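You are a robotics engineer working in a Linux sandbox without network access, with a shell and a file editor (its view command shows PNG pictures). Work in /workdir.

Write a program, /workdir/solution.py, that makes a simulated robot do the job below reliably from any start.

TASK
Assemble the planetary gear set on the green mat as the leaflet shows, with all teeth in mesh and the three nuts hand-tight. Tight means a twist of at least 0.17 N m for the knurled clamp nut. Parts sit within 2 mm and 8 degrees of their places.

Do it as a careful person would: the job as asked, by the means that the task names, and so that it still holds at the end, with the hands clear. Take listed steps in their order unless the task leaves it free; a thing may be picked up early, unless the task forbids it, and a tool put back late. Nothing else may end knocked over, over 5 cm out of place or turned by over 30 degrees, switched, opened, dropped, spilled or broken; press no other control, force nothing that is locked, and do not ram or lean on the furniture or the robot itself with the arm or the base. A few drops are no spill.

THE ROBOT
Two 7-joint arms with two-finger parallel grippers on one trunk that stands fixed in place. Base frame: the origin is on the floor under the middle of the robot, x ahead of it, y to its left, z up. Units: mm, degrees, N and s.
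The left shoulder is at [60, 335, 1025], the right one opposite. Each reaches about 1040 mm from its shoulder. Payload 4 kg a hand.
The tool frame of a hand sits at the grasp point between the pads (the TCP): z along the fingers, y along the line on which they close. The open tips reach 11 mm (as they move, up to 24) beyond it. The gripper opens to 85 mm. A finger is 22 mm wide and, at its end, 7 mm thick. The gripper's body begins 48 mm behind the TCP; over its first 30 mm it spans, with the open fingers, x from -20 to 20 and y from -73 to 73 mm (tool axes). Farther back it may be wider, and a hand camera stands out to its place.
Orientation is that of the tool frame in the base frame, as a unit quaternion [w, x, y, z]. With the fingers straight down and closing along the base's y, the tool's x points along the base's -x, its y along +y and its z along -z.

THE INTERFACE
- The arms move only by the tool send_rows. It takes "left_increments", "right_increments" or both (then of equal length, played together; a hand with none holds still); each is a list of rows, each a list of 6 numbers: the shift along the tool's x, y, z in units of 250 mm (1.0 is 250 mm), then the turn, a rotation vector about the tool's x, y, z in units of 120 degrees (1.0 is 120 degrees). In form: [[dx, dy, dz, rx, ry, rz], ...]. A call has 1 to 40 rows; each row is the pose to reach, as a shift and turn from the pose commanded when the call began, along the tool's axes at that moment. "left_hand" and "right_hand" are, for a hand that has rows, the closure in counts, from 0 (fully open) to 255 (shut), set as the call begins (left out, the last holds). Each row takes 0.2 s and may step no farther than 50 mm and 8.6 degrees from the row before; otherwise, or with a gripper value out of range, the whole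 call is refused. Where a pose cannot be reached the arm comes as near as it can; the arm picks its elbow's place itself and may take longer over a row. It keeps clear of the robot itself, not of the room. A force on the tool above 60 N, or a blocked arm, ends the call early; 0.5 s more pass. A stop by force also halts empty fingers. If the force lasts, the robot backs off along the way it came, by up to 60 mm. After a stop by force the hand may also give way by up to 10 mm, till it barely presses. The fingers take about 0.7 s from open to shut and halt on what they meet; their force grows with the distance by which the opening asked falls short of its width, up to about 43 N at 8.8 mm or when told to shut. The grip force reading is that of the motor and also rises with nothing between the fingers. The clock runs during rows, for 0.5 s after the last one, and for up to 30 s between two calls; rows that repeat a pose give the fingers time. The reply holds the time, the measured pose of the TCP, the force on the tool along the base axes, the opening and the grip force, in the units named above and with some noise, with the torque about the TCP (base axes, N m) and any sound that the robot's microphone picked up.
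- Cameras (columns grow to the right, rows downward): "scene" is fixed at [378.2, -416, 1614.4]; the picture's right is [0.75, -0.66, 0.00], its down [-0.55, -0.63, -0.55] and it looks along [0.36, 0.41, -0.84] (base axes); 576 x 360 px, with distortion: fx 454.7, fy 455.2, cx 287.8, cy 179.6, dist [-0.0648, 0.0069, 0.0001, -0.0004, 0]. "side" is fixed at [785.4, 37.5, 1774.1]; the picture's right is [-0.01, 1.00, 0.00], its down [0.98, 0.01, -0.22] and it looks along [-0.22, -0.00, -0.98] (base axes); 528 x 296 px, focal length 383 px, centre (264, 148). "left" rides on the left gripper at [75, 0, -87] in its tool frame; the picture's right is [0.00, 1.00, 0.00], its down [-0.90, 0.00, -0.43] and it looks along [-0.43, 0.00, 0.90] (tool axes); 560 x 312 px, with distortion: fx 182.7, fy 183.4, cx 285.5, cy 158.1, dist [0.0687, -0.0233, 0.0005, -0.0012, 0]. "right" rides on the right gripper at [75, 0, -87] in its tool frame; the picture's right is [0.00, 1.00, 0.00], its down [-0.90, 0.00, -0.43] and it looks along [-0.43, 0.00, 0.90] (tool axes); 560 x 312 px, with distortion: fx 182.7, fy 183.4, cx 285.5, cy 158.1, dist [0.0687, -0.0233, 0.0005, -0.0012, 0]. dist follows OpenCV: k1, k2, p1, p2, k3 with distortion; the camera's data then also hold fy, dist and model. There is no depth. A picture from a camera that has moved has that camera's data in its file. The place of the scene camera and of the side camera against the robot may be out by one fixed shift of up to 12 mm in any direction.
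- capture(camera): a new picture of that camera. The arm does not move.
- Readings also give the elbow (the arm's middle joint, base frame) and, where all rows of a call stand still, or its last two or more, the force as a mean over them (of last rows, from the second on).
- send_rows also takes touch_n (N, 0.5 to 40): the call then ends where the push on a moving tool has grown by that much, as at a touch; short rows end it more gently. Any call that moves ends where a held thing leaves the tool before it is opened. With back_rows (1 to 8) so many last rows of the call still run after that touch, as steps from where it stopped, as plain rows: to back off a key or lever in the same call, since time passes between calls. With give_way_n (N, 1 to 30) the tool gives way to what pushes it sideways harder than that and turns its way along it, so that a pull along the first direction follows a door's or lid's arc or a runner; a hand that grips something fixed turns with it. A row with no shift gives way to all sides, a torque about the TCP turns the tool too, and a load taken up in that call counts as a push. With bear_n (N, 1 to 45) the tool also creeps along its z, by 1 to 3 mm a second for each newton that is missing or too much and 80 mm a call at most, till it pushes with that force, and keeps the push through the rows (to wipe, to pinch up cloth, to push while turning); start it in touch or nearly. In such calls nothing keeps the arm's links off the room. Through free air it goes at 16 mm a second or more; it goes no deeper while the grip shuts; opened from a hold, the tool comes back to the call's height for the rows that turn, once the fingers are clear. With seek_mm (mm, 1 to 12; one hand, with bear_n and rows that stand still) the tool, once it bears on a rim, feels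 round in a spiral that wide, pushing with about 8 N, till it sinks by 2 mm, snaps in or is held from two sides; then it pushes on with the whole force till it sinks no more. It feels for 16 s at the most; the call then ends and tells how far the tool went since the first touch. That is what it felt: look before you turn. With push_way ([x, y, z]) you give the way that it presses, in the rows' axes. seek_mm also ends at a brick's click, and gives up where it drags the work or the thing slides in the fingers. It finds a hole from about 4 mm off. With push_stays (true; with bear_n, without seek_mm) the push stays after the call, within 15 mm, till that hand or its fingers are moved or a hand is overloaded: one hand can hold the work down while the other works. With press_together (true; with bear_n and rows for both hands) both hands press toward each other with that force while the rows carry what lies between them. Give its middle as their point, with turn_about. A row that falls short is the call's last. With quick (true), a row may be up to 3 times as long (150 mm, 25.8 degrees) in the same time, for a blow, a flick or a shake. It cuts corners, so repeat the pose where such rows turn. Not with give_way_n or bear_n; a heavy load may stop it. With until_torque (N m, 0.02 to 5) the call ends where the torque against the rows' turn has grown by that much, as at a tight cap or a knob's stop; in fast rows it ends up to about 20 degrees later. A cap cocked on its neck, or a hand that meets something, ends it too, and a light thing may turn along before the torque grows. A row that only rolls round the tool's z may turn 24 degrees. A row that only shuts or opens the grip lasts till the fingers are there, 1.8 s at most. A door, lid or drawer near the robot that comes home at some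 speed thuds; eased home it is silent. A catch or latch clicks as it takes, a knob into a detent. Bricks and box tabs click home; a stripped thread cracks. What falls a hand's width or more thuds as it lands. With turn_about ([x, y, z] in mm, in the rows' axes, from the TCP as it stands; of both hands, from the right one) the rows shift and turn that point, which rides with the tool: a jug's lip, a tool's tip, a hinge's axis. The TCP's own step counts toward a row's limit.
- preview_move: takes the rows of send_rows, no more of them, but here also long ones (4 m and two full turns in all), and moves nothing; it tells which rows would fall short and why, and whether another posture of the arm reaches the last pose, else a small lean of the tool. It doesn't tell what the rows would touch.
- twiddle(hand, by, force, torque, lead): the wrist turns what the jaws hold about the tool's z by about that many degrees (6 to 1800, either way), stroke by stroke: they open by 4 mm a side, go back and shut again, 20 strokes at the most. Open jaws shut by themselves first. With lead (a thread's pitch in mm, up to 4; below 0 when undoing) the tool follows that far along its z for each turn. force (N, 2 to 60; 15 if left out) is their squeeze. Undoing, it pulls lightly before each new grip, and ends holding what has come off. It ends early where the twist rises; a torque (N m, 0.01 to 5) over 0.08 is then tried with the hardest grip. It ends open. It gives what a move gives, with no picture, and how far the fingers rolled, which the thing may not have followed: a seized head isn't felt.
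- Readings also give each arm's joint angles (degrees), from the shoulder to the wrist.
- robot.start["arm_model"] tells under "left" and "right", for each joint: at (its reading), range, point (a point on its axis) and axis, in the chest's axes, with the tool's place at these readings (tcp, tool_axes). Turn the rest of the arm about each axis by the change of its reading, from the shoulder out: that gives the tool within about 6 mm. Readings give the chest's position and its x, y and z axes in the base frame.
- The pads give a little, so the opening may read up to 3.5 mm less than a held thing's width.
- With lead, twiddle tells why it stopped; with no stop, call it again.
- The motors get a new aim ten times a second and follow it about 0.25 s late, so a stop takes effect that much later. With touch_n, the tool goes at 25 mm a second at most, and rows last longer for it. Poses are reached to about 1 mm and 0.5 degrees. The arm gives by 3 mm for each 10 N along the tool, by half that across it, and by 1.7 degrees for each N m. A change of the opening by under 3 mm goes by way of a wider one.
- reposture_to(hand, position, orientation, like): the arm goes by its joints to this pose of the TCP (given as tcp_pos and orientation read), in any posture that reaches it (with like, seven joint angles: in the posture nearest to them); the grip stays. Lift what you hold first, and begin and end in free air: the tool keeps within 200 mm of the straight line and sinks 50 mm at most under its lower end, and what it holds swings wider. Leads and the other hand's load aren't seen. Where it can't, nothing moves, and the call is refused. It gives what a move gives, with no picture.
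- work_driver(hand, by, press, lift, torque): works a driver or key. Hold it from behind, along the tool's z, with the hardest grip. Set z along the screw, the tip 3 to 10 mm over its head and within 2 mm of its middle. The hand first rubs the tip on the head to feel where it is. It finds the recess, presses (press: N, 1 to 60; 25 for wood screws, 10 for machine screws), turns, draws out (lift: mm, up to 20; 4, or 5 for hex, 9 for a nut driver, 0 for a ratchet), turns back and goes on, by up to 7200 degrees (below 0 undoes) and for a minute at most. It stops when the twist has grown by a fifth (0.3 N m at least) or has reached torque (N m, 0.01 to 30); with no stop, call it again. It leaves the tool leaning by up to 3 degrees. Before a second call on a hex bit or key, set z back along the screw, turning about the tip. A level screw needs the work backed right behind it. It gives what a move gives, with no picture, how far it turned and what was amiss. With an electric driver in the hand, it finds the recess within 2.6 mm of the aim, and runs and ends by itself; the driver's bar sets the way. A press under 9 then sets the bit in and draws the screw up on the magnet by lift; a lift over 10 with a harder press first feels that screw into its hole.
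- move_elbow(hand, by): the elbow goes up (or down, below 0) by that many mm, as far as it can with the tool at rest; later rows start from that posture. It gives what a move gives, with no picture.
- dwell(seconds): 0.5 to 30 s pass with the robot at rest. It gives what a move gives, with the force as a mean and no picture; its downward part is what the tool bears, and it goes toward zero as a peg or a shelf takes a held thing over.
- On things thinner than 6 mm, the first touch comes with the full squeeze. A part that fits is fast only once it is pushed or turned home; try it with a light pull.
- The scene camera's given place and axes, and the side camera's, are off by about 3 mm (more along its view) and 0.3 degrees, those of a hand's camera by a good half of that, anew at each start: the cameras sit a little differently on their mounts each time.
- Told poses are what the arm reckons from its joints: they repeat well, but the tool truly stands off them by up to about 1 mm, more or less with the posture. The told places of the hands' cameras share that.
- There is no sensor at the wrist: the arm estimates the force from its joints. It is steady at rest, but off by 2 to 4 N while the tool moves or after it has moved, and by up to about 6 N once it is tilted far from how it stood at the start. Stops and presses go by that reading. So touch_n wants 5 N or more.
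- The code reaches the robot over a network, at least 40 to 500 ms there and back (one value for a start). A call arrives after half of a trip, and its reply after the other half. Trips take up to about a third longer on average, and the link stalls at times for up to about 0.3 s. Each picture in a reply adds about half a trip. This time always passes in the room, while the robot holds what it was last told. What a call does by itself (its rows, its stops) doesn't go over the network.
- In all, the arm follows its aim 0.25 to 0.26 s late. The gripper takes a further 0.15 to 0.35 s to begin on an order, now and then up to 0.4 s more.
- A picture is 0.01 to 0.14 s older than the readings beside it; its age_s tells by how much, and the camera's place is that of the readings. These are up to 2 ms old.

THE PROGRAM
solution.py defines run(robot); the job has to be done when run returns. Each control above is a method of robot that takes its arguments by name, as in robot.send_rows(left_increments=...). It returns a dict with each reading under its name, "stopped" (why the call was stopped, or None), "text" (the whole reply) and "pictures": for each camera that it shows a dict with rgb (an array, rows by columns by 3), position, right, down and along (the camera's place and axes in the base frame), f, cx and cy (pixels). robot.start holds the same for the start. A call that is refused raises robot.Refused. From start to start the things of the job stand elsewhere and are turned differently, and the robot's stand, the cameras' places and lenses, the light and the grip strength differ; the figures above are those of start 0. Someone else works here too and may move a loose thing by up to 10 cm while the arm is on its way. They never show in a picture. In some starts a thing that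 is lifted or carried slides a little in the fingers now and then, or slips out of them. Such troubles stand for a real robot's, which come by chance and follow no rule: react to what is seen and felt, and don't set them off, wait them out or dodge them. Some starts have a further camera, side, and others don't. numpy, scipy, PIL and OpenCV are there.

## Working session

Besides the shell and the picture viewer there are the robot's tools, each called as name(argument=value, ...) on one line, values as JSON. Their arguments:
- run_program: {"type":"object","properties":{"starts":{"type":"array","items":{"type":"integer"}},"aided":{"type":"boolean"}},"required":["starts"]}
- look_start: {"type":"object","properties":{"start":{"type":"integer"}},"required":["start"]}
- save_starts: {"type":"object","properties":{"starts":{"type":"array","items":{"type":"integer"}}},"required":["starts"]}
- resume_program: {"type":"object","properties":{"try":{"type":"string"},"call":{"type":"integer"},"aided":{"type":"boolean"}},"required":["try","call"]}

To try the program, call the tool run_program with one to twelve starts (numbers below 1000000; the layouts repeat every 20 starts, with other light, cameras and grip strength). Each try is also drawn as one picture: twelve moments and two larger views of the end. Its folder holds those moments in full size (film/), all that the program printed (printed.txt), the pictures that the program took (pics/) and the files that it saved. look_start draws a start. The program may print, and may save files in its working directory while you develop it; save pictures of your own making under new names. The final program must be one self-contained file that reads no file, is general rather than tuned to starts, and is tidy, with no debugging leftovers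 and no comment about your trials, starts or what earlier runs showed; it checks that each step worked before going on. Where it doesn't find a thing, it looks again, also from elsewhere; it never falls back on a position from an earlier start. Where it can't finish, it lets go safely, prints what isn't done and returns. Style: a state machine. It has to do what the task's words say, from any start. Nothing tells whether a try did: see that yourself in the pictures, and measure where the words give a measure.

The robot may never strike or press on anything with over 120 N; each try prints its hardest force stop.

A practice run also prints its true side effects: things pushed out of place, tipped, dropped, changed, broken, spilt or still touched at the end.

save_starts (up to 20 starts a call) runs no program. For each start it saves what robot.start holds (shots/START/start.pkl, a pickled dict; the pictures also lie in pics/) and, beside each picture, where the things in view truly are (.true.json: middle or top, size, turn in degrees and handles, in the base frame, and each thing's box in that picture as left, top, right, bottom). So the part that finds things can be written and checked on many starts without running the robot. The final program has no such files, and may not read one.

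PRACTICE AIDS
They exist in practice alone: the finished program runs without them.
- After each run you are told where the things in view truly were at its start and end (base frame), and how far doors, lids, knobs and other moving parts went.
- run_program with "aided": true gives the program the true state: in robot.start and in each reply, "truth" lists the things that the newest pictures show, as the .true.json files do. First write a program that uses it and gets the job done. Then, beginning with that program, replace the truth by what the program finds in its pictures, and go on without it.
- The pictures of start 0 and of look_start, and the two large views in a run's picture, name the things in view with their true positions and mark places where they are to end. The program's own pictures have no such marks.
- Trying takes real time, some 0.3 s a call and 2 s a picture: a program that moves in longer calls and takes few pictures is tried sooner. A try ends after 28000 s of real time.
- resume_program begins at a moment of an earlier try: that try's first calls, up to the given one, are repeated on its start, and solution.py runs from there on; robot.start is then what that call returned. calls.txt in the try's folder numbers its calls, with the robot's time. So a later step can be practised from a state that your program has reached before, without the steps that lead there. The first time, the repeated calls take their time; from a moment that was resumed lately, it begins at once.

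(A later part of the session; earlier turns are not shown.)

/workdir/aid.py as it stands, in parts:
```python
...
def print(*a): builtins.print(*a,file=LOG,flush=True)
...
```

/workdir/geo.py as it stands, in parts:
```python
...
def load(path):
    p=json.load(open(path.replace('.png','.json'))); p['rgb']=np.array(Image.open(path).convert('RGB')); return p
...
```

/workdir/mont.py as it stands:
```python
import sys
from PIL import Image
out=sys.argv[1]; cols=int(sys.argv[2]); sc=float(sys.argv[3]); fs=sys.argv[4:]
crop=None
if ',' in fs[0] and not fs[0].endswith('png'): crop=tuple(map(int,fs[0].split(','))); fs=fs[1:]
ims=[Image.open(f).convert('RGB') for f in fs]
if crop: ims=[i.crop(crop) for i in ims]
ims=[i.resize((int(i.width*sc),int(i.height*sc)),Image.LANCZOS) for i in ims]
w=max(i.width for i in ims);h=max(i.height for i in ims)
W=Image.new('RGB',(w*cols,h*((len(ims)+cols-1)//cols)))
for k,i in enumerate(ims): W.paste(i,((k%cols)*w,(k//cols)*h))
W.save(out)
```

```bash
cd /workdir && sed -n 1,2000p src/e_job.py
```

```text
# ---------------------------------------------------------------- the job

STEPS = ([(RING, None)] + [(kind, a) for kind in (PIN, BUSH, PLANET) for a in PIN_ANGLES]
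         + [(SUN, None), (PLATE, None)] + [(NUT, a) for a in POST_ANGLES] + [(BEARING, None)])
LEFT_HANDED = (RING, NUT)
TILT = 22.0                  # at this tilt of the fingers the hand's camera looks almost straight down
HEADINGS = np.array([0, 15, -15, 30, -30, 45, -45, 60, -60, 75, -75, 90, -90])
BENCH = np.array([680.0, 0.0, 750.0])       # where the search for the work begins
PATIENCE = 12                # troubles in one step before the job is given up

# The camera's places: from the middle of a half of the mat, and from the housing.
SCAN = [(x, y * way, 230) for x, way in ((-185, 1), (-70, -1), (45, 1)) for y in (-130, 0, 130)]
ROUND = ((-30, -120, 200), (-115, 0, 200), (-30, 120, 200), (65, 0, 200), (0, 0, 200))

# The tries at a fit: how far and which way the part is shifted, and by how many notches it is turned.
SHIFTS = ([(0, 0)] + [(1.5, a) for a in (180, 0, 240, 60, 120, 300)]
          + [(3.0, a) for a in (180, 0, 225, 45, 135, 315, 90, 270)])
NOTCHES = (0, 1, -1, 2, -2, 3)
NOTCH = {PLANET: 4.0, SUN: 5.0, PLATE: 0.7}

STRADDLE = {BUSH: 15, PLANET: 21, PLATE: 30, BEARING: 20}       # the fingers' opening for a push on a part's top
FLUSH = 1.2                  # a top that is felt no higher than this over its place is down


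def ways_to_rest(kind, axis):
    """For a part held with that axis in the tool frame: (quarter turns from upright, tilt of the
    fingers) at which it can be set down."""
    upright = np.degrees(np.arctan2(axis[0], -axis[2]))
    tilts = [(abs(quarters), wrap(upright - 90 * quarters)) for quarters in (0, 1, -1, 2)]
    lean = min(1.2 * kind.stack[0][0], 20)
    return [(quarters, np.clip(tilt, *TILT_RANGE)) for quarters, tilt in tilts
            if abs(tilt - np.clip(tilt, *TILT_RANGE)) < (12 if quarters else lean)]


def grips(kind, foot, axis):
    """The ways to grip a part in any pose: (place of the TCP, attitude, width of the part, depth)."""
    for attitude in attitudes_across(axis):
        axes = axes_of(attitude)
        ahead, behind = abs(axes[:, 0] @ axis), -axes[:, 2] @ axis
        for level in (kind.waist, kind.tips + 5):
            for depth in (6, 3, 0.3):
                lowest = level - 11 * ahead - depth * behind if behind > 0.7 else 0
                width = 2 * max(radius for radius, _, high in kind.stack if high > min(lowest, kind.height - 1))
                offsets = (0,)
                if kind is RING and behind > 0.99:
                    width, offsets = RING.width, (RING_WALL, -RING_WALL)
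                for offset in offsets if width < 70 and level - depth * behind < kind.height - 3 else ():
                    yield foot + level * axis - axes @ (0, offset, tip_length(width) - depth), attitude, width, depth


class Job:
    """The state machine. Each state is a method that returns the next state."""

    def __init__(self, robot):
        self.robot = robot
        self.left, self.right = Arm(robot, "left"), Arm(robot, "right")
        self.arm = None
        self.done, self.troubles, self.tries = 0, 0, 0
        self.retry = self.survey        # the state that follows a recovery
        self.rack = []                  # where the pins stood at first
        self.watch = None               # the arm that last found the housing in order, and its views
        self.empty = []                 # places at which the part in work did not show on a closer look
        self.pose, self.sightings = None, []        # of the part in work, where it was last seen
        self.stray = None               # its foot and axis, if it has fallen
        self.foot = self.axis = None    # of the held part, in the tool frame
        self.spin = 0.0                 # its turn against the hand's heading
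        self.fitted_at = None           # the hand's attitude over the part's place
        self.ring_gap = 0.0             # the direction of a gap between the ring's teeth
        self.turned = 0.0               # how far the nut in work is screwed on

    def run(self):
        state = self.get_ready
        while state:
            try:
                state = state()
            except (Trouble, self.robot.Refused) as trouble:
                print(f"{self.kind.name}: {trouble}")
                self.troubles += 1
                if state == self.give_up:
                    return
                state = self.recover if self.troubles <= PATIENCE else self.give_up

    # ---- what follows from the step in hand

    @property
    def kind(self):
        return STEPS[min(self.done, len(STEPS) - 1)][0]

    @property
    def floor(self):
        return self.arm.housing[2]

    @property
    def loose(self):
        return self.left.loose + self.right.loose

    @property
    def follow_up(self):
        """The state that takes the part in work the rest of the way, once it is let go at its place."""
        return self.tighten if self.kind is NUT else self.press

    def seat(self, step=None):
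        """Where the foot of a step's part comes to rest."""
        kind, angle = STEPS[self.done if step is None else step]
        housing = self.arm.housing
        radius = 0 if angle is None else POST_RADIUS if kind is NUT else PIN_RADIUS
        return housing[:3] + heading(housing[3] + (angle or 0), radius) + kind.seat * UP

    def half(self):
        """The middle of the working arm's half of the mat, from the housing."""
        return np.array([10, 25 + 195 * self.arm.sign, -FLOOR_HEIGHT])

    def ground(self, matters=lambda kind, foot, score: True):
        """The mat and all that is known to stand on it, as upright cylinders (x, y, top, radius)."""
        housing = self.arm.housing
        found = list(np.c_[posed(SOLIDS[:, :3], housing), SOLIDS[:, 3]])
        found += [(*(housing[:3] + heading(a, 58) + (RING.height if self.done else RIM_TOP) * UP), 7)
                  for a in range(0, 360, 8)]
        found += [(*(pin + heading(housing[3], x) + (RACK_TOP - RACK_FLOOR) * UP), 15)
                  for pin in self.rack for x in (-18, -6, 6, 18)]
        parts = [(STEPS[step][0], self.seat(step)) for step in range(1, self.done)]
        parts += [part[:2] for part in self.loose if part[2] > 0.35 and matters(*part)]
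        return np.array(found + [(*(foot + top * UP), radius) for kind, foot in parts for radius, _, top in kind.stack])

    def forget(self, place, reach=12):
        for arm in (self.left, self.right):
            arm.loose = [part for part in arm.loose if span(part[1] - place) > reach]

    def held_at(self):
        return self.arm.tcp + self.arm.axes @ self.foot

    def hold(self, attitude):
        """The foot of the part in the tool frame, as it is to be gripped."""
        kind = self.kind
        if kind is RING:
            return np.array([0, RING_WALL, tip_length(kind.width) + kind.tips])
        crossing = np.array([-4.0 if kind is PLATE else -7.0, 0, tip_length(kind.width)])
        return crossing - axes_of(attitude).T @ UP * kind.tips

    def grip_headings(self):
        """The hand's headings for gripping the part, best first. The plate's boss is taken by its flats."""
        if self.kind is not PLATE:
            return HEADINGS + 30 * (self.kind is RING)
        halfway = wrap(self.pose[3] - self.arm.housing[3], 120) / 2
        return halfway + wrap(self.pose[3] - halfway - 15, 30) + 2 * HEADINGS[:5]

    # ---- ways of moving

    def route(self, place):
        """The corners of a way to a place that goes sideways only in front of the leaflet."""
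        ends, front = (self.arm.aim, place), self.arm.housing[0] + 70
        turns = [np.array([front, *end[1:]]) for end in ends if end[0] > front and abs(ends[0][1] - place[1]) > 25]
        return np.array([ends[0], *turns, place])

    def travel(self, place, attitude, grip=None):
        """Takes the empty hand over everything on the mat."""
        level = max(self.ground()[:, 2].max() + 48, self.floor + 75)
        way = [[x, y, max(z, level)] for x, y, z in self.route(place)]
        self.arm.go(*way, place, attitude=attitude, grip=grip)

    def ferry(self, place, attitude):
        """Takes the held part to above a place, as low as the things on the way allow."""
        arm, ground, corners = self.arm, self.ground(), self.route(place)
        points = np.r_[hand(arm.opening), self.kind.shell(self.foot, self.axis).reshape(-1, 3)]
        passed = np.cumsum([0] + [span(leg) + 0.01 for leg in np.diff(corners, axis=0)])
        share = np.linspace(0, 1, int(max(passed[-1] / 20, np.abs(attitude - arm.attitude).sum() / 6)) + 2)
        way = np.array([np.interp(share * passed[-1], passed, values) for values in corners.T]).T
        turns = arm.attitude + np.outer(share, attitude - arm.attitude)
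        needed = 9 + way[:, 2] + [overlap(points @ axes_of(turn).T + at, ground, 14) for at, turn in zip(way, turns)]
        rows = np.arange(len(way))
        way[:, 2] = (needed - 25 * np.abs(rows - rows[:, None])).max(1)
        arm.go(way[0], step=10, rest=0)
        poses = list(zip(way, turns))
        if not all(arm.send(poses[i:i + 40]) for i in range(0, len(poses), 40)):
            raise Trouble(f"it did not get to its place ({arm.stopped or 'out of reach'})")
        self.check_grip()

    def park(self):
        arm = self.arm
        if arm.housing is None:
            arm.go([*arm.aim[:2], max(arm.aim[2], arm.home[2])], arm.home, attitude=(0, 0, 0), grip=0)
        else:
            self.travel(arm.home, (0, 0, 0), grip=0)

    def use(self, arm):
        if self.arm not in (None, arm):
            self.park()
        self.arm = arm

    def settle(self, goal, tool_point):
        """Brings a point of the tool to a goal near by, by the arm's readings."""
        arm = self.arm
        for _ in range(3):
            error = goal - arm.tcp - arm.axes @ tool_point
            if span(error) < 0.35 and abs(error[2]) < 0.8:
                break
            arm.go(arm.aim + error * (1.0 if np.linalg.norm(error) > 2 else 0.7), step=8)

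    def best_attitude(self, foot, headings, tilts, hold, opening=None):
        """Of the attitudes that reach, the first one that leaves the fingers room to open so far."""
        choices, ground = [], self.ground(lambda kind, place, score: span(place - foot) > 12)[1:]
        for rank, turn in enumerate(headings):
            for tilt in tilts:
                attitude = np.array([turn, tilt, 0.0])
                place = foot - axes_of(attitude) @ hold(attitude)
                if self.arm.reaches(place, attitude, 60):
                    room = min(clearance(place, attitude, opening, ground), 4.0) if opening else 0
                    choices.append((rank + (tilt - tilts[0]) / 2 - 10 * room, len(choices), attitude))
        if not choices:
            raise Trouble("out of reach")
        return min(choices)[2]

    def upright(self, point, tool_point):
        """The attitude with the least tilt at which a point of the tool reaches a place."""
        return self.best_attitude(point, [bearing_of(point - self.arm.shoulder)], np.arange(0, 20, 0.5),
                                  lambda attitude: tool_point)

    def check_grip(self, width=None):
        opening = self.arm.opening
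        if opening < 7 or width and abs(opening - width) > 2.8:
            raise Trouble(f"the fingers are {opening} mm apart")

    def let_go(self, room=7):
        arm, self.foot = self.arm, None
        arm.move([*arm.aim[:2], arm.tcp[2]], grip=counts(arm.opening + room), rest=5)
        arm.move(arm.aim + 30 * UP, step=8)

    def push(self, point, opening):
        """The fingertips feel by how much a part's top stands over a point, and rub it in if it does."""
        arm, tips = self.arm, np.array([0, 0, tip_length(opening)])
        attitude = self.upright(point, tips)
        self.travel(point + 22 * UP - axes_of(attitude) @ tips, attitude, counts(opening))
        self.settle(point + 16 * UP, tips)
        arm.move(arm.aim - 22 * UP, step=1.5, touch_n=12)
        proud = (arm.tcp + arm.axes @ tips - point)[2] - 0.15 * attitude[1]
        if proud > FLUSH:
            arm.send([(arm.aim - 4 * UP + heading(turn, 1.2 * (turn < 360)), attitude) for turn in range(0, 420, 30)])
        arm.go(arm.aim + 30 * UP, step=8)
        arm.adopt()
        return proud

    # ---- ways of looking

    def views_from(self, eyes):
        """Views straight down, with the camera at these places from the housing."""
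        views, attitude = [], (0, 25, 0)
        for eye in eyes:
            self.travel(self.arm.housing[:3] + eye - axes_of(attitude) @ CAMERA_AT, attitude, grip=0)
            views.append(self.arm.look())
        return views

    def scan(self, shift=0):
        """Lists the parts on the working arm's half of the mat."""
        arm = self.arm
        views = self.views_from(self.half() + shift + np.multiply(SCAN, (1, arm.sign, 1)))
        arm.loose = take_stock(views, arm.housing[:3] + self.half(), (250, 220), arm.housing[:3])
        return views

    def overview(self):
        """The rough pose of the housing."""
        arm, attitude = self.arm, (0, 25, 0)
        for aside in (0, -200, 200):
            middle = BENCH + [0, aside, 0]
            arm.go(middle + 320 * UP - axes_of(attitude) @ CAMERA_AT, attitude=attitude, grip=0)
            view = arm.look()
            score, place = find_housing(view, middle, (200, 250), 50)
            if score > 0.3:
                place = find_housing(view, place, 15, 10)[1]
                return np.r_[place, find_yaw(view, HOUSING.outline, place, 360)]
        raise Trouble("the housing is not in sight")

    def trace(self, views, earlier, middle, reach, known=()):
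        """Whether the part in work has come to lie round middle since the earlier views."""
        gone = [kind.shell(foot) for kind, foot, score in self.left.first_loose + self.right.first_loose
                if score > 0.4 and all(span(foot - place) > 4 for _, place, _ in self.loose)]
        others = [kind.shell(foot) for kind, foot, score in self.loose if kind is not self.kind and score > 0.55]
        changes = [Change(view, old, gone, [*known, *others]) for view, old in zip(views, earlier)]
        ground = self.ground(lambda kind, foot, score: kind is not self.kind and score > 0.55)
        self.stray = find_stray(changes, self.kind, self.arm.housing[:3] + middle, reach, ground)
        return self.stray is not None

    def stands_near(self, foot):
        """Whether the traced part stands upright with its foot at about that place."""
        kind, (place, axis) = self.kind, self.stray
        offset = place + kind.height / 2 * (axis - UP) - foot
        return (abs(axis[2]) if kind in EITHER_WAY_UP else axis[2]) > 0.975 and span(offset) < 4 and offset[2] < 6

    # ---- states

    def get_ready(self):
        for self.arm in (self.left, self.right):
            self.park()
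< truncated lines 295-331 >
...from both sides."""
        foot = self.pose[:3]
        arm = self.left if foot[1] > self.arm.housing[1] + 40 or self.kind in LEFT_HANDED else self.right
        self.use(arm)
        self.sightings = self.views_from(
            [np.clip(foot + [-15, aside, 0] - arm.housing[:3], (-220, -345, 200), (90, 365, 200))
             for aside in (110 * arm.sign, -110 * arm.sign)])
        for score, place in spot(self.sightings, self.kind, foot, 10, 0.5)[:1]:
            if score > 0.4:
                self.pose[:3] = place
                return self.approach
        self.empty.append(foot)
        if any(score > 0.55 and span(place - foot) < 8 for _, place, score in self.loose):
            raise Trouble("it is not where it was seen")
        return self.choose

    def approach(self):
        """Hovers over the part, with the fingers clear of its neighbours, and measures it there."""
        arm, kind = self.arm, self.kind
        for _ in range(2 if kind is PLATE else 1):
            attitude = self.best_attitude(self.pose[:3], self.grip_headings(),
                                          [0] if kind is RING else np.arange(TILT, 46, 3), self.hold, kind.width + 18)
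            place = self.pose[:3] - axes_of(attitude) @ self.hold(attitude)
            self.travel(place + (kind.height - kind.tips + 10) * UP, attitude, counts(kind.width + 22))
            pose = measure(self.sightings + [arm.look()], kind, self.pose[:3], 4)
            if pose is None:
                raise Trouble("it is no longer where it was seen")
            self.pose = pose
        return self.grasp

    def grasp(self):
        arm, kind, foot = self.arm, self.kind, self.pose[:3]
        hold, over = self.hold(arm.attitude), (kind.height - kind.tips + 4) * UP
        self.settle(foot + over, hold)
        if not arm.move(arm.aim - over, step=4, touch_n=12, grip=counts(kind.width + 16)):
            raise Trouble("the fingers met something")
        self.settle(foot, hold)
        arm.set_fingers(SHUT)
        self.check_grip(kind.width)
        self.foot, self.axis = arm.axes.T @ (foot - arm.tcp), arm.axes.T @ UP
        self.foot[1] = hold[1]
        self.spin = self.pose[3] - arm.attitude[0]
        self.forget(foot)
        return self.carry

    def carry(self):
        """Brings the part over its place, turned so that its teeth or holes will fit."""
        arm, kind, seat = self.arm, self.kind, self.seat()
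        angle, yaw = STEPS[self.done][1] or 0, arm.housing[3]
        if kind is RING:
            headings = [yaw + 30]
        elif kind is NUT:
            headings = [bearing_of(seat - arm.shoulder) + 50]
        elif kind in NOTCH:
            period = 360 / (kind.teeth or 3)
            wanted = yaw + {PLANET: angle + 2.8 * self.ring_gap, SUN: -3.5 * self.ring_gap, PLATE: 0}[kind]
            headings = sorted(wrap(wanted - self.spin, period) + period * np.arange(-3, 4), key=abs)
            headings = [turn for turn in headings if abs(turn) < 80]
        else:
            headings = HEADINGS[:9]
        self.fitted_at = self.best_attitude(seat, headings, [arm.attitude[1]], lambda _: self.foot, kind.width + 7)
        hover = np.array([*seat[:2], self.floor + kind.entry + 7])
        self.ferry(hover - axes_of(self.fitted_at) @ self.foot, self.fitted_at)
        self.settle(hover, self.foot)
        self.tries = 0
        return self.insert

    def insert(self):
        """Lowers the part gently. Each further try begins a little to one side and, with a gear, a
        little turned."""
        arm, kind, seat = self.arm, self.kind, self.seat()
        if self.tries == (7 if kind is PIN else len(SHIFTS)):
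            raise Trouble("it does not go in")
        start = np.array([*seat[:2], self.held_at()[2]])
        if self.tries:
            shift, way = SHIFTS[self.tries]
            guided = kind is SUN or self.floor < start[2] < self.floor + kind.entry - 11
            start += heading(self.fitted_at[0] + way, shift * (0.4 if guided else 1)) + 3 * UP
            arm.go([*arm.aim[:2], arm.tcp[2] + 3], step=3)
            arm.adopt()
            attitude = self.fitted_at + [NOTCH.get(kind, 0) * NOTCHES[self.tries % len(NOTCHES)], 0, 0]
            arm.go(start - axes_of(attitude) @ self.foot, attitude=attitude, step=3)
        self.tries += 1
        self.settle(start, self.foot)
        goal = {NUT: NUT.seat + THREAD_TURNS * THREAD_PITCH, BEARING: BOSS_TOP, RING: RIM_TOP}.get(kind, kind.seat)
        arm.move(arm.aim - (self.held_at()[2] - self.floor - goal + 4) * UP, step=1.5, touch_n=11)
        self.check_grip(kind.width)
        if self.held_at()[2] > self.floor + kind.past:
            return self.insert
        return self.catch_thread if kind is NUT else self.release

    def catch_thread(self):
        """Gives the nut its first turn, and pulls lightly to feel that the thread has taken."""
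        arm, self.turned = self.arm, 100.0
        foot, attitude = arm.aim + arm.aim_axes @ self.foot, arm.attitude.copy()
        foot[2] = self.held_at()[2] - 1
        turns = [attitude - [turn, 0, 0] for turn in np.linspace(0, self.turned, 15)[1:]]
        arm.send([(foot - axes_of(turned) @ self.foot, turned) for turned in turns])
        before = self.held_at()[2]
        arm.go(arm.aim + 5 * UP, step=1)
        if self.held_at()[2] > before + 2.5:
            return self.insert
        arm.go(arm.aim - 4 * UP, step=1)
        return self.release

    def release(self):
        """The fingers can't follow the ring and the bearing into their pockets, so these are always pushed."""
        down = self.kind not in (RING, BEARING) and self.held_at()[2] < self.seat()[2] + 2.5
        self.retry = self.follow_up
        self.let_go(12 if self.kind is NUT else 7)
        return self.inspect if down and self.kind is not NUT else self.follow_up

    def tighten(self):
        """Runs the nut down, centring the hand anew after each turn or so, and snugs it with the hardest
        grip until the twist has risen twice."""
        self.use(self.left)
        arm, rises, wide, self.retry = self.arm, 0, counts(NUT.width + 12), self.search
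        hold, low = np.array([0, 0, tip_length(NUT.width) - 5]), self.seat() + (NUT.tips + 5) * UP
        attitude = self.upright(low - 50 * UP, hold)
        self.travel(low + 28 * UP - axes_of(attitude) @ hold, attitude + [0, 2, 0], wide)
        for _ in range(12):
            goal = low + max(THREAD_TURNS - self.turned / 360, 0) * THREAD_PITCH * UP
            arm.go(goal - axes_of(attitude) @ hold, attitude=attitude, grip=wide, step=8)
            self.settle(goal, hold)
            seated = rises or self.turned > 360 * (THREAD_TURNS + 0.25)
            if seated:
                arm.set_fingers(SHUT)
                self.check_grip(NUT.width)
                tight = not arm.move(attitude=attitude + [0, 0, 45], until_torque=0.3, rest=0)
                arm.set_fingers(wide)
                rises += tight
                if tight and rises > 1:
                    break
            reply = self.robot.twiddle(hand=arm.side, by=440, force=60 if seated else 15, torque=0.25,
                                       lead=THREAD_PITCH)
            arm.read(reply)
            arm.adopt()
            self.turned += abs(reply["fingers rolled"])
            rises += bool(arm.stopped) and self.turned > 360 * (THREAD_TURNS - 0.5)
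        else:
            print("A clamp nut is only as tight as the fingers can turn it before they slide.")
        arm.go(arm.aim + 25 * UP, attitude=attitude + [0, 2, 0], step=8)
        return self.inspect

    def press(self):
        """Pushes the part home. If it will not go, it is taken out again."""
        self.use(self.left)
        top, yaw, self.retry = self.seat() + self.kind.height * UP, self.arm.housing[3], self.search
        points = [top + heading(yaw + a, 58.5) for a in PIN_ANGLES] if self.kind is RING else [top]
        for _ in range(4):
            proud = [self.push(point, STRADDLE.get(self.kind, 0)) for point in points]
            if max(proud) <= FLUSH:
                return self.inspect
        self.stray = self.seat() + min(proud) * UP, UP
        return self.retrieve

    def inspect(self):
        """The part has to show in its place from several sides. The ring's teeth are read on the way."""
        arm, views, self.retry = self.arm, self.views_from(ROUND), self.search
        if not shows_at(views, self.kind, self.seat()):
            raise Trouble("it does not show in its place")
        if self.kind in (RING, BUSH, PLANET):
            pose = fit(views[-1], RING.outline, np.r_[arm.housing[:3], 0], (2, 2, 0, 0))[0]
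            tooth = tooth_phase(views[-1], RING, pose) - arm.housing[3]
            self.ring_gap = wrap(tooth + 180 / RING.teeth, 360 / RING.teeth)
        self.done, self.troubles, self.turned, self.empty, self.watch = self.done + 1, 0, 0, [], (arm, views)
        return self.choose if self.done < len(STEPS) else self.finish

    def recover(self):
        """Frees the hand. What it still holds is set down, to be taken anew."""
        arm, wound_up = self.arm, "out of reach" in self.arm.text
        arm.rest()
        arm.adopt()
        if self.foot is None or arm.opening < 7:
            self.let_go()
        else:
            arm.move(arm.aim + 25 * UP, step=4)
        if wound_up:
            arm.unwind()
        return self.retry if self.foot is None else self.set_down

    def search(self):
        """Looks for what has changed: on the housing, and then on each half of the mat."""
        arm, earlier = self.watch
        self.use(arm)
        views = self.views_from(ROUND)
        if shows_at(views, self.kind, self.seat()):
            return self.follow_up
        if self.trace(views, earlier, -FLOOR_HEIGHT * UP, 100):
            resting = self.seat() + max(self.kind.past - self.kind.seat - 5, 0) * UP
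            return self.follow_up if self.stands_near(resting) else self.retrieve
        side = 1 if self.pose is None or self.pose[1] > arm.housing[1] else -1
        for arm in (self.left, self.right)[::side]:
            self.use(arm)
            built = Kind("what is built", [(RING.radius, 45)], 0, None).shell(arm.housing[:3])
            if self.trace(self.scan(), arm.first_views, self.half(), (250, 220), [built]):
                listed = any(kind is self.kind and self.stands_near(foot) for kind, foot, _ in arm.loose)
                return self.choose if listed and (arm is self.left or self.kind not in LEFT_HANDED) else self.retrieve
        for arm in (self.right, self.left)[::side]:
            if not any(kind is self.kind and score > 0.5 for kind, _, score in self.loose):
                self.use(arm)
                self.scan(heading(140 * self.troubles, 30))
        return self.choose

    def retrieve(self):
        """Grips the fallen part across its axis, in the way that lets the hand stand it up soonest."""
        kind, (foot, axis), seen_from = self.kind, self.stray, self.arm.housing[:3]
        if abs(foot[1] - seen_from[1]) > 45:
            self.use(self.left if foot[1] > seen_from[1] else self.right)
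        arm, choices = self.arm, []
        foot = foot + arm.housing[:3] - seen_from
        self.forget(foot + kind.height / 2 * axis, max(kind.radius, kind.height / 2))
        self.pose, ground = np.r_[foot, 0], self.ground()
        for foot, axis in [(foot, axis), (foot + kind.height * axis, -axis)][:1 + (kind in EITHER_WAY_UP)]:
            for place, attitude, width, depth in grips(kind, foot, axis):
                if arm.reaches(place, attitude, 80):
                    room = min(clearance(place, attitude, width + 8, ground), 3)
                    turns = min(ways_to_rest(kind, axes_of(attitude).T @ axis))[0]
                    effort = 20 * turns + arm.strain(place, attitude) / 4 + np.abs(attitude[1:]).sum() / 15
                    cost = effort + 60 * max(1 - room, 0) - 3 * room - depth
                    choices.append((cost, len(choices), place, attitude, width, foot, axis))
        self.troubles += 1
        if not choices or self.troubles > PATIENCE:
            raise Trouble("it lies where the hand can't get it")
        _, _, place, attitude, width, foot, axis = min(choices)
        above = place + (kind.radius + 14) * UP
        self.travel(above, attitude, counts(width + 9))
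        self.settle(above, np.zeros(3))
        arm.move(arm.aim - above + place, step=2, touch_n=9)
        if arm.tcp[2] > place[2] + 5:
            raise Trouble("the fingers met something")
        arm.move(arm.aim + 0.7 * bool(arm.stopped) * UP, grip=SHUT, rest=5)
        self.check_grip()
        self.axis = unit(arm.axes.T @ axis * (1, 0, 1))
        self.foot = arm.axes.T @ (foot - arm.tcp) * (1, kind is RING, 1)
        return self.set_down

    def set_down(self):
        """Lowers the held part on a clear spot of the mat: upright if the hand can turn so far."""
        arm, kind, ground, choices = self.arm, self.kind, self.ground(), []
        shell = kind.shell(self.foot, self.axis).reshape(-1, 3)
        sides = [y for y in range(-290, 300, 20) if y > 140 or y < -140 and kind not in LEFT_HANDED]
        for clear in [arm.housing[:3] + (x, y, -FLOOR_HEIGHT) for x in (-140, -115, -90) for y in sides]:
            free = min((np.hypot(*(ground[1:, :2] - clear[:2]).T) - ground[1:, 3]).min() - kind.radius, 60)
            for quarters, tilt in ways_to_rest(kind, self.axis) if free > 10 else ():
                for turn in HEADINGS:
                    attitude = np.array([turn, tilt, 0])
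                    turned = shell @ axes_of(attitude).T
                    place = clear - (*turned.mean(0)[:2], turned[:, 2].min())
                    if arm.reaches(place, attitude, 120):
                        room = min(clearance(place, attitude, arm.opening + 10, ground[1:]), 10)
                        cost = 150 * quarters - free - 10 * room + span(place - arm.aim) / 10
                        cost += arm.strain(place, attitude)
                        choices.append((cost, len(choices), place, attitude, quarters))
        if not choices:
            raise Trouble("there is no room to set it down")
        _, _, place, attitude, quarters = min(choices)
        self.ferry(place, attitude)
        arm.move(place - 6 * UP, step=1.5, touch_n=7)
        self.check_grip()
        self.pose = np.r_[self.held_at()[:2], self.floor - FLOOR_HEIGHT, 0]
        self.let_go(10)
        if quarters:
            return self.search
        (self.left if place[1] > arm.housing[1] else self.right).loose.append((kind, self.pose[:3], 1.0))
        self.empty = []
        return self.sight

    def give_up(self):
        print("Not done:", ", ".join(kind.name for kind, _ in STEPS[self.done:]))
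        if self.foot is not None:
            self.arm.move(self.arm.aim - 120 * UP, step=4, touch_n=10)
        self.let_go()
        self.park()

    def finish(self):
        self.park()
        print("The gear set is assembled.")
```

```bash
cd /workdir && sed -n 290,335p src/e_job.py; ls runs/038_start414/film; python3 - <<'E'
import glob,json
for f in sorted(glob.glob('runs/038_start414/pics/*.json'),key=lambda f:int(f.split('/')[-1].split('_')[0]))[:75]:
    if 'true' in f: continue
    p=json.load(open(f)); print(f.split('/')[-1],[round(x) for x in p['position']],[round(x,2) for x in p['along']])
E
```

```text
    # ---- states

    def get_ready(self):
        for self.arm in (self.left, self.right):
            self.park()
        return self.survey

    def survey(self):
        """Each arm measures the housing and its own camera from four views, and scans its half."""
        self.use(self.right)
        guess = self.overview()
        for arm in (self.right, self.left):
            self.use(arm)
            views, attitude = [], np.array([0, TILT, 0])
            for away, aside, roll in ((150, 50, 0), (80, 0, -100), (80, 0, 100), (70, 0, 0)):
                arm.go(guess[:3] - (away + 4 * self.troubles) * axes_of(attitude)[:, 2] + [0, aside * arm.sign, 0],
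                       attitude=attitude + [0, 0, roll], grip=0)
                views.append(arm.look())
            mount, guess, quality = calibrate(views, guess)
            if quality < 0.35:
                raise Trouble("the housing does not show clearly")
            arm.mount, arm.housing = mount, guess
            arm.first_views, arm.first_loose = self.scan(), arm.loose
        self.rack = [foot for kind, foot, score in self.loose if kind is PIN and score > 0.35]
        self.watch, self.troubles = (self.arm, self.views_from(ROUND)), 0
        return self.choose

    def choose(self):
        """Takes the nearest of the parts that showed clearly, else the likeliest one."""
        self.retry, housing = self.search, self.arm.housing[:3]
        found = [(min(score, 0.55) - span(foot - housing) / 1e4, foot) for kind, foot, score in self.loose
                 if kind is self.kind and all(span(foot - place) > 8 for place in self.empty)]
        if not found:
            self.empty, self.troubles = [], self.troubles + 2
            raise Trouble("none is in sight")
        foot = max(found, key=lambda part: part[0])[1]
        in_rack = self.kind is PIN and any(span(foot - pin) < 6 for pin in self.rack)
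        self.pose = np.r_[foot[:2], self.floor - FLOOR_HEIGHT + RACK_FLOOR * in_rack, 0]
        return self.sight

    def sight(self):
        """Before the hand goes near, the part has to show from both sides."""
        foot = self.pose[:3]
        arm = self.left if foot[1] > self.arm.housing[1] + 40 or self.kind in LEFT_HANDED else self.right
        self.use(arm)
        self.sightings = self.views_from(
00_0s.png
01_36s.png
02_121s.png
03_192s.png
04_269s.png
05_369s.png
06_571s.png
07_808s.png
08_1026s.png
09_1244s.png
10_1586s.png
11_1789s.png
000_left.json [362, 143, 1173] [0.43, 0.0, -0.9]
000_scene.json [344, 698, 1407] [0.34, -0.69, -0.63]
000_side.json [424, -116, 1760] [0.24, 0.1, -0.97]
000_right.json [490, -340, 1087] [0.43, -0.0, -0.9]
019_right.json [681, 0, 1071] [-0.01, 0.0, -1.0]
022_right.json [685, -10, 1018] [-0.06, 0.0, -1.0]
024_right.json [630, 114, 920] [0.4, -0.42, -0.81]
028_right.json [630, -34, 920] [0.41, 0.42, -0.81]
031_right.json [716, 40, 944] [-0.06, 0.0, -1.0]
034_right.json [530, 0, 962] [-0.01, 0.01, -1.0]
036_right.json [529, -130, 962] [-0.01, 0.01, -1.0]
038_right.json [529, -261, 961] [-0.01, 0.01, -1.0]
041_right.json [644, -260, 960] [-0.01, 0.0, -1.0]
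043_right.json [645, -130, 961] [-0.01, 0.0, -1.0]
046_right.json [644, 0, 961] [-0.01, 0.0, -1.0]
048_right.json [760, 0, 961] [-0.01, 0.0, -1.0]
050_right.json [759, -130, 961] [-0.01, 0.0, -1.0]
053_right.json [760, -260, 960] [-0.01, 0.0, -1.0]
057_left.json [683, 90, 1016] [-0.06, -0.0, -1.0]
060_left.json [628, 114, 918] [0.41, -0.42, -0.81]
064_left.json [627, -33, 918] [0.41, 0.42, -0.81]
066_left.json [713, 40, 942] [-0.06, -0.0, -1.0]
069_left.json [529, 130, 960] [-0.01, 0.0, -1.0]
071_left.json [529, 260, 960] [-0.01, 0.0, -1.0]
073_left.json [529, 390, 960] [-0.01, 0.0, -1.0]
075_left.json [644, 389, 960] [-0.01, 0.0, -1.0]
078_left.json [644, 260, 960] [-0.01, 0.0, -1.0]
080_left.json [644, 130, 960] [-0.01, 0.0, -1.0]
082_left.json [759, 129, 960] [-0.01, 0.0, -1.0]
085_left.json [759, 260, 960] [-0.01, 0.0, -1.0]
087_left.json [759, 390, 960] [-0.01, 0.0, -1.0]
090_left.json [674, -81, 964] [-0.01, 0.0, -1.0]
092_left.json [589, 40, 964] [-0.01, 0.0, -1.0]
094_left.json [674, 160, 964] [-0.01, 0.0, -1.0]
096_left.json [769, 39, 964] [-0.01, 0.0, -1.0]
099_left.json [704, 40, 964] [-0.01, 0.0, -1.0]
101_left.json [604, 335, 964] [-0.01, 0.0, -1.0]
103_left.json [604, 115, 964] [-0.01, 0.0, -1.0]
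106_left.json [656, 310, 866] [-0.37, -0.21, -0.9]
144_left.json [674, -80, 964] [-0.01, -0.0, -1.0]
146_left.json [590, 40, 964] [-0.01, -0.0, -1.0]
149_left.json [675, 160, 964] [-0.01, -0.0, -1.0]
151_left.json [770, 40, 964] [-0.01, 0.0, -1.0]
153_left.json [704, 39, 963] [-0.01, -0.0, -1.0]
156_right.json [680, -205, 965] [-0.01, 0.0, -1.0]
159_right.json [679, 15, 966] [-0.01, 0.0, -1.0]
161_right.json [728, -95, 921] [-0.06, 0.0, -1.0]
183_right.json [673, -81, 964] [-0.01, 0.01, -1.0]
185_right.json [588, 39, 964] [-0.01, 0.01, -1.0]
187_right.json [674, 159, 964] [-0.01, 0.01, -1.0]
189_right.json [769, 39, 964] [-0.01, 0.0, -1.0]
191_right.json [704, 39, 964] [-0.01, 0.0, -1.0]
194_right.json [728, -206, 964] [-0.01, 0.0, -1.0]
196_right.json [729, 14, 964] [-0.01, 0.0, -1.0]
198_right.json [777, -95, 920] [-0.06, 0.0, -1.0]
211_right.json [674, -81, 964] [-0.01, 0.0, -1.0]
213_right.json [588, 39, 964] [-0.01, 0.0, -1.0]
215_right.json [674, 159, 964] [-0.01, 0.0, -1.0]
218_right.json [769, 39, 964] [-0.01, 0.0, -1.0]
220_right.json [704, 39, 964] [-0.01, 0.0, -1.0]
222_right.json [628, -206, 964] [-0.01, 0.0, -1.0]
224_right.json [628, 14, 964] [-0.01, 0.0, -1.0]
226_right.json [677, -95, 920] [-0.06, -0.0, -1.0]
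241_right.json [673, -81, 964] [-0.01, 0.01, -1.0]
243_right.json [588, 39, 964] [-0.01, 0.0, -1.0]
245_right.json [674, 159, 965] [-0.01, 0.0, -1.0]
248_right.json [769, 39, 964] [-0.01, 0.0, -1.0]
250_right.json [703, 39, 964] [-0.01, 0.0, -1.0]
252_right.json [567, -175, 964] [-0.01, 0.0, -1.0]
254_right.json [567, 46, 964] [-0.01, 0.0, -1.0]
256_right.json [616, -64, 898] [-0.06, -0.0, -1.0]
275_right.json [673, -81, 964] [-0.01, 0.0, -1.0]
277_right.json [589, 40, 964] [-0.01, 0.0, -1.0]
280_right.json [673, 159, 965] [-0.01, 0.0, -1.0]
282_right.json [768, 39, 964] [-0.01, 0.0, -1.0]
```

```bash
cd /workdir && sed -n 640,800p solution.py
```

```text
def hand(opening):
    """Points on the fingers, the gripper's body and the camera, in the tool frame."""
    block = np.array([(x, y, z) for x in (-1, 0, 1) for y in (-1, -0.5, 0, 0.5, 1) for z in (-1, 0, 1)])
    return np.r_[finger(opening, -1), finger(opening, 1), block * (20, 50, 15) + (0, 0, -63),
                 block * (40, 40, 40) + (0, 0, -140), block * (20, 25, 15) + CAMERA_AT + (0, 0, -10)]


def clearance(place, attitude, opening, ground):
    return gaps(hand(opening) @ axes_of(attitude).T + place, ground).min()


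class Arm:
    """One arm. aim and attitude are what it was last told; the rest is what it last read."""

    def __init__(self, robot, side):
        self.robot, self.side = robot, side
        self.sign = 1 if side == "left" else -1
        self.shoulder = np.array([60.0, 335.0 * self.sign, 1025.0])
        self.home = np.array([480.0, 400.0 * self.sign, 960.0])
        self.mount, self.shifts = np.zeros(6), []
        self.housing = None             # its pose, in the frame of this arm's readings
        self.loose = []                 # the parts (kind, foot, score) on this arm's half of the mat
        self.first_loose = self.first_views = None      # that half as it was at first
        self.read(robot.start)
        self.aim, self.aim_axes = self.tcp.copy(), self.axes.copy()
        self.attitude = np.array([wrap(bearing_of(self.axes[:, 0]) + 90 * self.sign) - 90 * self.sign, 0, 0])

    def read(self, reply):
        w, x, y, z = reply[self.side + "_orientation"]
        self.axes = Rotation.from_quat([x, y, z, w]).as_matrix()
        self.tcp = np.array(reply[self.side + "_tcp_pos"], float)
        self.opening = float(reply[self.side + "_grip_width"])
        self.joints = reply[self.side + "_joint angles"]
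        self.stopped, self.text = reply["stopped"], reply["text"]

    def adopt(self):
        """Takes the pose that was reached as the pose that is commanded."""
        self.aim, self.aim_axes = self.tcp.copy(), self.axes.copy()
        (turn, _, roll), fingers = self.attitude, self.axes[:, 2]
        if span(fingers) > 0.05:
            turn += wrap(bearing_of(fingers) - turn, 180)
        tilt = np.degrees(np.arcsin(fingers @ heading(turn)))
        roll += wrap(bearing_of(axes_of((turn, tilt, 0)).T @ self.axes[:, 0]) - roll)
        self.attitude = np.array([turn, tilt, roll])

    def stretch(self, place, attitude):
        return np.linalg.norm(place - HAND_LENGTH * axes_of(attitude)[:, 2] - self.shoulder)

    def reaches(self, place, attitude, lift):
        return all(self.stretch(place + up * UP, attitude) < ARM_LENGTH for up in (0, lift))

    def strain(self, place, attitude):
        """The joints wind up where the wrist is close to the shoulder or the fingers point outward."""
        return max(500 - self.stretch(place, attitude), 0) / 3 + abs(attitude[0] + 30 * self.sign) / 5

    def send(self, poses, grip=None, **options):
        """Plays poses (place, attitude). Returns whether the last one was reached."""
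        rows = [[*(self.aim_axes.T @ (place - self.aim) / 250),
                 *(Rotation.from_matrix(self.aim_axes.T @ axes_of(attitude)).as_rotvec(degrees=True) / 120)]
                for place, attitude in poses]
        options[self.side + "_increments"] = [[float(n) for n in row] for row in rows]
        if grip is not None:
            options[self.side + "_hand"] = grip
        self.read(self.robot.send_rows(**options))
        goal, attitude = poses[-1]
        self.aim, self.aim_axes, self.attitude = goal.copy(), axes_of(attitude), attitude.copy()
        if self.stopped or "out of reach" in self.text:
            self.adopt()
            return False
        return True

    def move(self, *places, attitude=None, grip=None, step=35.0, rest=1, **options):
        """Goes through the places, turning to the attitude on the longest leg."""
        places = [self.aim] + [np.array(place, float) for place in places or [self.aim]]
        goal = self.attitude if attitude is None else np.array(attitude, float)
        legs = [np.linalg.norm(b - a) for a, b in zip(places, places[1:])]
        turning = int(np.argmax([span(b - a) for a, b in zip(places, places[1:])]))
        poses = []
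        for leg, (a, b) in enumerate(zip(places, places[1:])):
            first = self.attitude if leg <= turning else goal
            last = goal if leg >= turning else self.attitude
            count = int(np.ceil(max(legs[leg] / step, np.abs(last - first).sum() / 8)))
            poses += [(a + (b - a) * i / count, first + (last - first) * i / count) for i in range(1, count + 1)]
        poses += [(places[-1], goal)] * max(rest, 0 if poses else 1)
        size = 20 if np.abs(goal - self.attitude).sum() > 160 else 40
        return all(self.send(poses[i:i + size], grip, **options) for i in range(0, len(poses), size))

    def go(self, *places, **options):
        """A move through free air, which has to arrive."""
        if not self.move(*places, **options):
            raise Trouble(f"the {self.side} hand did not get to its place ({self.stopped or 'out of reach'})")

    def unwind(self):
        """Takes an arm with a joint at its end up and home, into its usual posture."""
        for _ in range(8):
            turn, tilt, roll = self.attitude
            roll -= self.sign * (self.joints[6] - np.clip(self.joints[6], -110, 110))
            if self.move([*self.aim[:2], self.home[2]], attitude=(turn, min(tilt, 30), roll)):
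                break
        self.move(self.home + [60, 0, 40], rest=0)
        for joints in np.linspace(self.joints, ELBOW_UP, 5)[1:]:
            place, turn = self.pose_at(joints)
            self.read(self.robot.reposture_to(hand=self.side, position=place.tolist(), like=joints.tolist(),
                                              orientation=np.roll(turn.as_quat(), 1).tolist()))
            self.attitude = np.zeros(3)
            self.adopt()

    def pose_at(self, joints):
        model = self.robot.start["arm_model"][self.side]
        place, turn = np.array(model["tcp"]), Rotation.from_matrix(np.transpose(model["tool_axes"]))
        for angle, point, axis in list(zip(joints - model["at"], model["point"], model["axis"]))[::-1]:
            joint = Rotation.from_rotvec(angle * np.array(axis), degrees=True)
            place, turn = point + joint.apply(place - point), joint * turn
        return place + self.robot.start["chest position"], turn

    def set_fingers(self, grip):
        self.move(grip=grip, rest=5)

    def rest(self, seconds=0.5):
        self.read(self.robot.dwell(seconds=seconds))

    def look(self):
        picture = self.robot.capture(camera=self.side)["pictures"][self.side]
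        view = View(picture, self.mount, 0, self.opening)
        self.shifts.append(self.tcp - view.tcp)
        view.tcp = view.tcp + np.median(self.shifts, 0)
        view.remount(self.mount)
        return view


# ---------------------------------------------------------------- the job

STEPS = ([(RING, None)] + [(kind, a) for kind in (PIN, BUSH, PLANET) for a in PIN_ANGLES]
         + [(SUN, None), (PLATE, None)] + [(NUT, a) for a in POST_ANGLES] + [(BEARING, None)])
LEFT_HANDED = (RING, NUT)
TILT = 22.0                  # at this tilt of the fingers the hand's camera looks almost straight down
HEADINGS = np.array([0, 15, -15, 30, -30, 45, -45, 60, -60, 75, -75, 90, -90])
BENCH = np.array([680.0, 0.0, 750.0])       # where the search for the work begins
PATIENCE = 12                # troubles in one step before the job is given up

# The camera's places: from the middle of a half of the mat, and from the housing.
SCAN = [(x, y * way, 230) for x, way in ((-185, 1), (-70, -1), (45, 1)) for y in (-130, 0, 130)]
ROUND = ((-30, -120, 200), (-115, 0, 200), (-30, 120, 200), (65, 0, 200), (0, 0, 200))

# The tries at a fit: how far and which way the part is shifted, and by how many notches it is turned.
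SHIFTS = ([(0, 0)] + [(1.5, a) for a in (180, 0, 240, 60, 120, 300)]
          + [(3.0, a) for a in (180, 0, 225, 45, 135, 315, 90, 270)])
NOTCHES = (0, 1, -1, 2, -2, 3)
NOTCH = {PLANET: 4.0, SUN: 5.0, PLATE: 0.7}

STRADDLE = {BUSH: 15, PLANET: 21, PLATE: 30, BEARING: 20}       # the fingers' opening for a push on a part's top
FLUSH = 1.2                  # a top that is felt no higher than this over its place is down


def ways_to_rest(kind, axis):
    """For a part held with that axis in the tool frame: (quarter turns from upright, tilt of the
    fingers) at which it can be set down."""
    upright = np.degrees(np.arctan2(axis[0], -axis[2]))
    tilts = [(abs(quarters), wrap(upright - 90 * quarters)) for quarters in (0, 1, -1, 2)]
    lean = min(1.2 * kind.stack[0][0], 20)
```

```bash
cd /workdir && python3 - <<'E'
import glob,json
for f in sorted(glob.glob('runs/038_start414/pics/*.json'),key=lambda f:int(f.split('/')[-1].split('_')[0])):
    if 'true' in f: continue
    n=int(f.split('/')[-1].split('_')[0])
    if 330<n<520:
        p=json.load(open(f)); print(f.split('/')[-1],[round(x) for x in p['position']],[round(x,2) for x in p['along']])
E
```

```text
343_right.json [674, -81, 964] [-0.01, 0.0, -1.0]
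345_right.json [589, 39, 964] [-0.01, 0.0, -1.0]
347_right.json [674, 159, 965] [-0.01, 0.0, -1.0]
349_right.json [769, 39, 964] [-0.01, 0.0, -1.0]
351_right.json [704, 39, 964] [-0.01, 0.0, -1.0]
354_right.json [650, -283, 964] [-0.01, 0.0, -1.0]
356_right.json [650, -62, 964] [-0.01, 0.0, -1.0]
358_right.json [698, -173, 898] [-0.06, 0.0, -1.0]
371_right.json [675, -80, 965] [-0.01, -0.0, -1.0]
373_right.json [589, 40, 964] [-0.01, -0.0, -1.0]
375_right.json [674, 160, 964] [-0.01, 0.0, -1.0]
378_right.json [769, 40, 964] [-0.01, -0.0, -1.0]
380_right.json [704, 40, 964] [-0.01, 0.0, -1.0]
382_right.json [529, -1, 961] [-0.01, 0.0, -1.0]
384_right.json [530, -131, 961] [-0.01, -0.0, -1.0]
386_right.json [530, -261, 961] [-0.01, 0.0, -1.0]
388_right.json [645, -260, 961] [-0.01, 0.0, -1.0]
390_right.json [645, -131, 961] [-0.01, 0.0, -1.0]
392_right.json [644, 0, 961] [-0.01, -0.0, -1.0]
394_right.json [760, 0, 960] [-0.01, -0.0, -1.0]
396_right.json [760, -130, 960] [-0.01, 0.0, -1.0]
398_right.json [760, -260, 960] [-0.01, -0.0, -1.0]
401_right.json [583, -278, 965] [-0.01, -0.0, -1.0]
403_right.json [582, -58, 965] [-0.01, 0.0, -1.0]
405_right.json [631, -167, 898] [-0.06, -0.0, -1.0]
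427_left.json [674, -81, 963] [-0.01, 0.0, -1.0]
429_left.json [589, 40, 964] [-0.01, 0.0, -1.0]
431_left.json [673, 160, 964] [-0.01, 0.0, -1.0]
433_left.json [768, 40, 964] [-0.01, 0.0, -1.0]
435_left.json [704, 40, 964] [-0.01, 0.0, -1.0]
438_right.json [732, -305, 967] [-0.01, -0.0, -1.0]
440_right.json [732, -90, 966] [-0.01, -0.0, -1.0]
442_right.json [780, -201, 900] [-0.06, -0.0, -1.0]
464_right.json [675, -81, 966] [-0.01, -0.0, -1.0]
467_right.json [589, 39, 967] [-0.01, -0.0, -1.0]
469_right.json [674, 160, 966] [-0.01, -0.0, -1.0]
471_right.json [769, 40, 966] [-0.01, -0.0, -1.0]
473_right.json [704, 40, 966] [-0.01, -0.0, -1.0]
475_right.json [643, -305, 968] [-0.01, -0.0, -1.0]
477_right.json [643, -154, 967] [-0.01, -0.0, -1.0]
479_right.json [692, -265, 901] [-0.06, -0.0, -1.0]
499_left.json [674, -81, 964] [-0.01, -0.0, -1.0]
501_left.json [590, 40, 964] [-0.01, -0.0, -1.0]
503_left.json [674, 159, 964] [-0.01, -0.0, -1.0]
505_left.json [768, 39, 964] [-0.01, 0.0, -1.0]
507_left.json [703, 39, 964] [-0.01, 0.0, -1.0]
509_left.json [544, 404, 964] [-0.01, 0.0, -1.0]
511_left.json [544, 253, 964] [-0.01, 0.0, -1.0]
513_left.json [592, 363, 928] [-0.06, 0.0, -1.0]
```

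```bash
cd /workdir && P=runs/038_start414/pics && python3 mont.py t20.png 2 1.3 $P/356_right.png $P/358_right.png $P/390_right.png $P/405_right.png
```

```text
(no output)
```

View /workdir/t20.png

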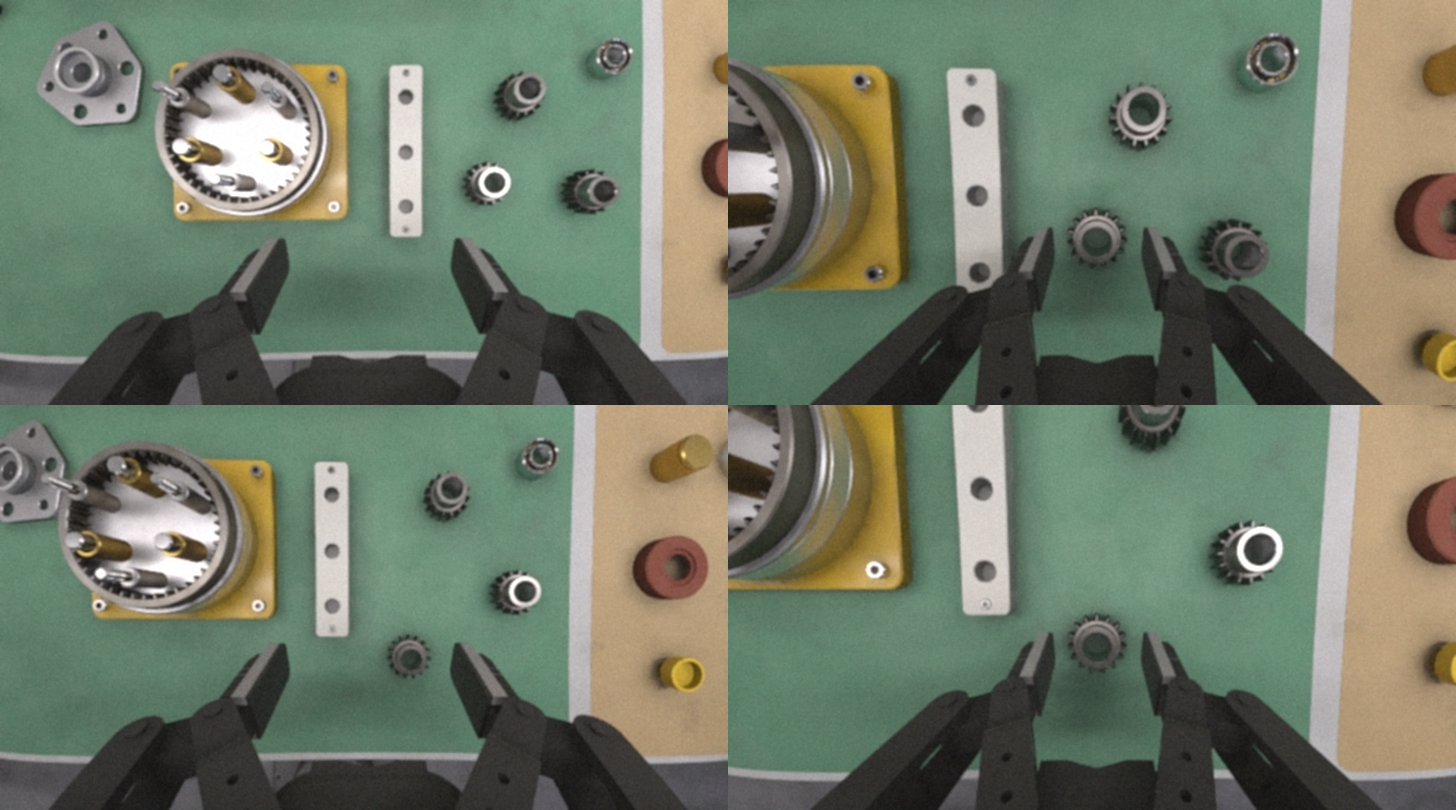

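```bash
cd /workdir && cmp solution.py sol_036.py && for d in runs/036_* runs/037_* runs/038_*; do cmp -s $d/solution.py solution.py && s=same || s=DIFF; echo "== $d $s"; cat $d/printed.txt; done; echo; grep -n "^import\|^from\|open(\|truth\|pickle\|imwrite\|\.save(" solution.py; grep -n -i "trial\|earlier run\|start [0-9]\|debug\|TODO" solution.py; python3 -m py_compile solution.py && echo compiles; tail -8 solution.py
```

```text
== runs/036_start401 same
A clamp nut is only as tight as the fingers can turn it before they slide.
The gear set is assembled.
== runs/036_start402 same
ring gear: it did not get to its place (stopped in row 9 (left hand): the held thing left the tool; the commanded pose is now the measured one)
bush: it did not get to its place (stopped in row 11 (right hand): the held thing left the tool; the commanded pose is now the measured one)
planet gear: it did not get to its place (stopped in row 10 (right hand): the held thing left the tool; the commanded pose is now the measured one)
clamp nut: it is no longer where it was seen
The gear set is assembled.
== runs/036_start404 same
The gear set is assembled.
== runs/036_start407 same
The gear set is assembled.
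== runs/037_start403 same
bush: it is no longer where it was seen
The gear set is assembled.
== runs/037_start408 same
bearing: it is no longer where it was seen
The gear set is assembled.
== runs/037_start410 same
top plate: it is no longer where it was seen
The gear set is assembled.
== runs/037_start411 same
bush: it is no longer where it was seen
The gear set is assembled.
== runs/038_start400 same
The gear set is assembled.
== runs/038_start412 same
The gear set is assembled.
== runs/038_start414 same
ring gear: the right hand did not get to its place (out of reach)
planet gear: the fingers are 0.0 mm apart
The gear set is assembled.
== runs/038_start415 same
ring gear: it is no longer where it was seen
The gear set is assembled.

7:from functools import cached_property
9:import cv2
10:import numpy as np
11:from scipy.ndimage import maximum_filter
12:from scipy.optimize import least_squares
13:from scipy.spatial.transform import Rotation
419:        def errors(trial):
420:            rows = [trial[:3] / 2, trial[3:6] / 0.2]
421:            points = posed(outline[:, 0], trial[6:])
423:                view.remount(trial[:6])
compiles

    def finish(self):
        self.park()
        print("The gear set is assembled.")


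def run(robot):
    Job(robot).run()
```

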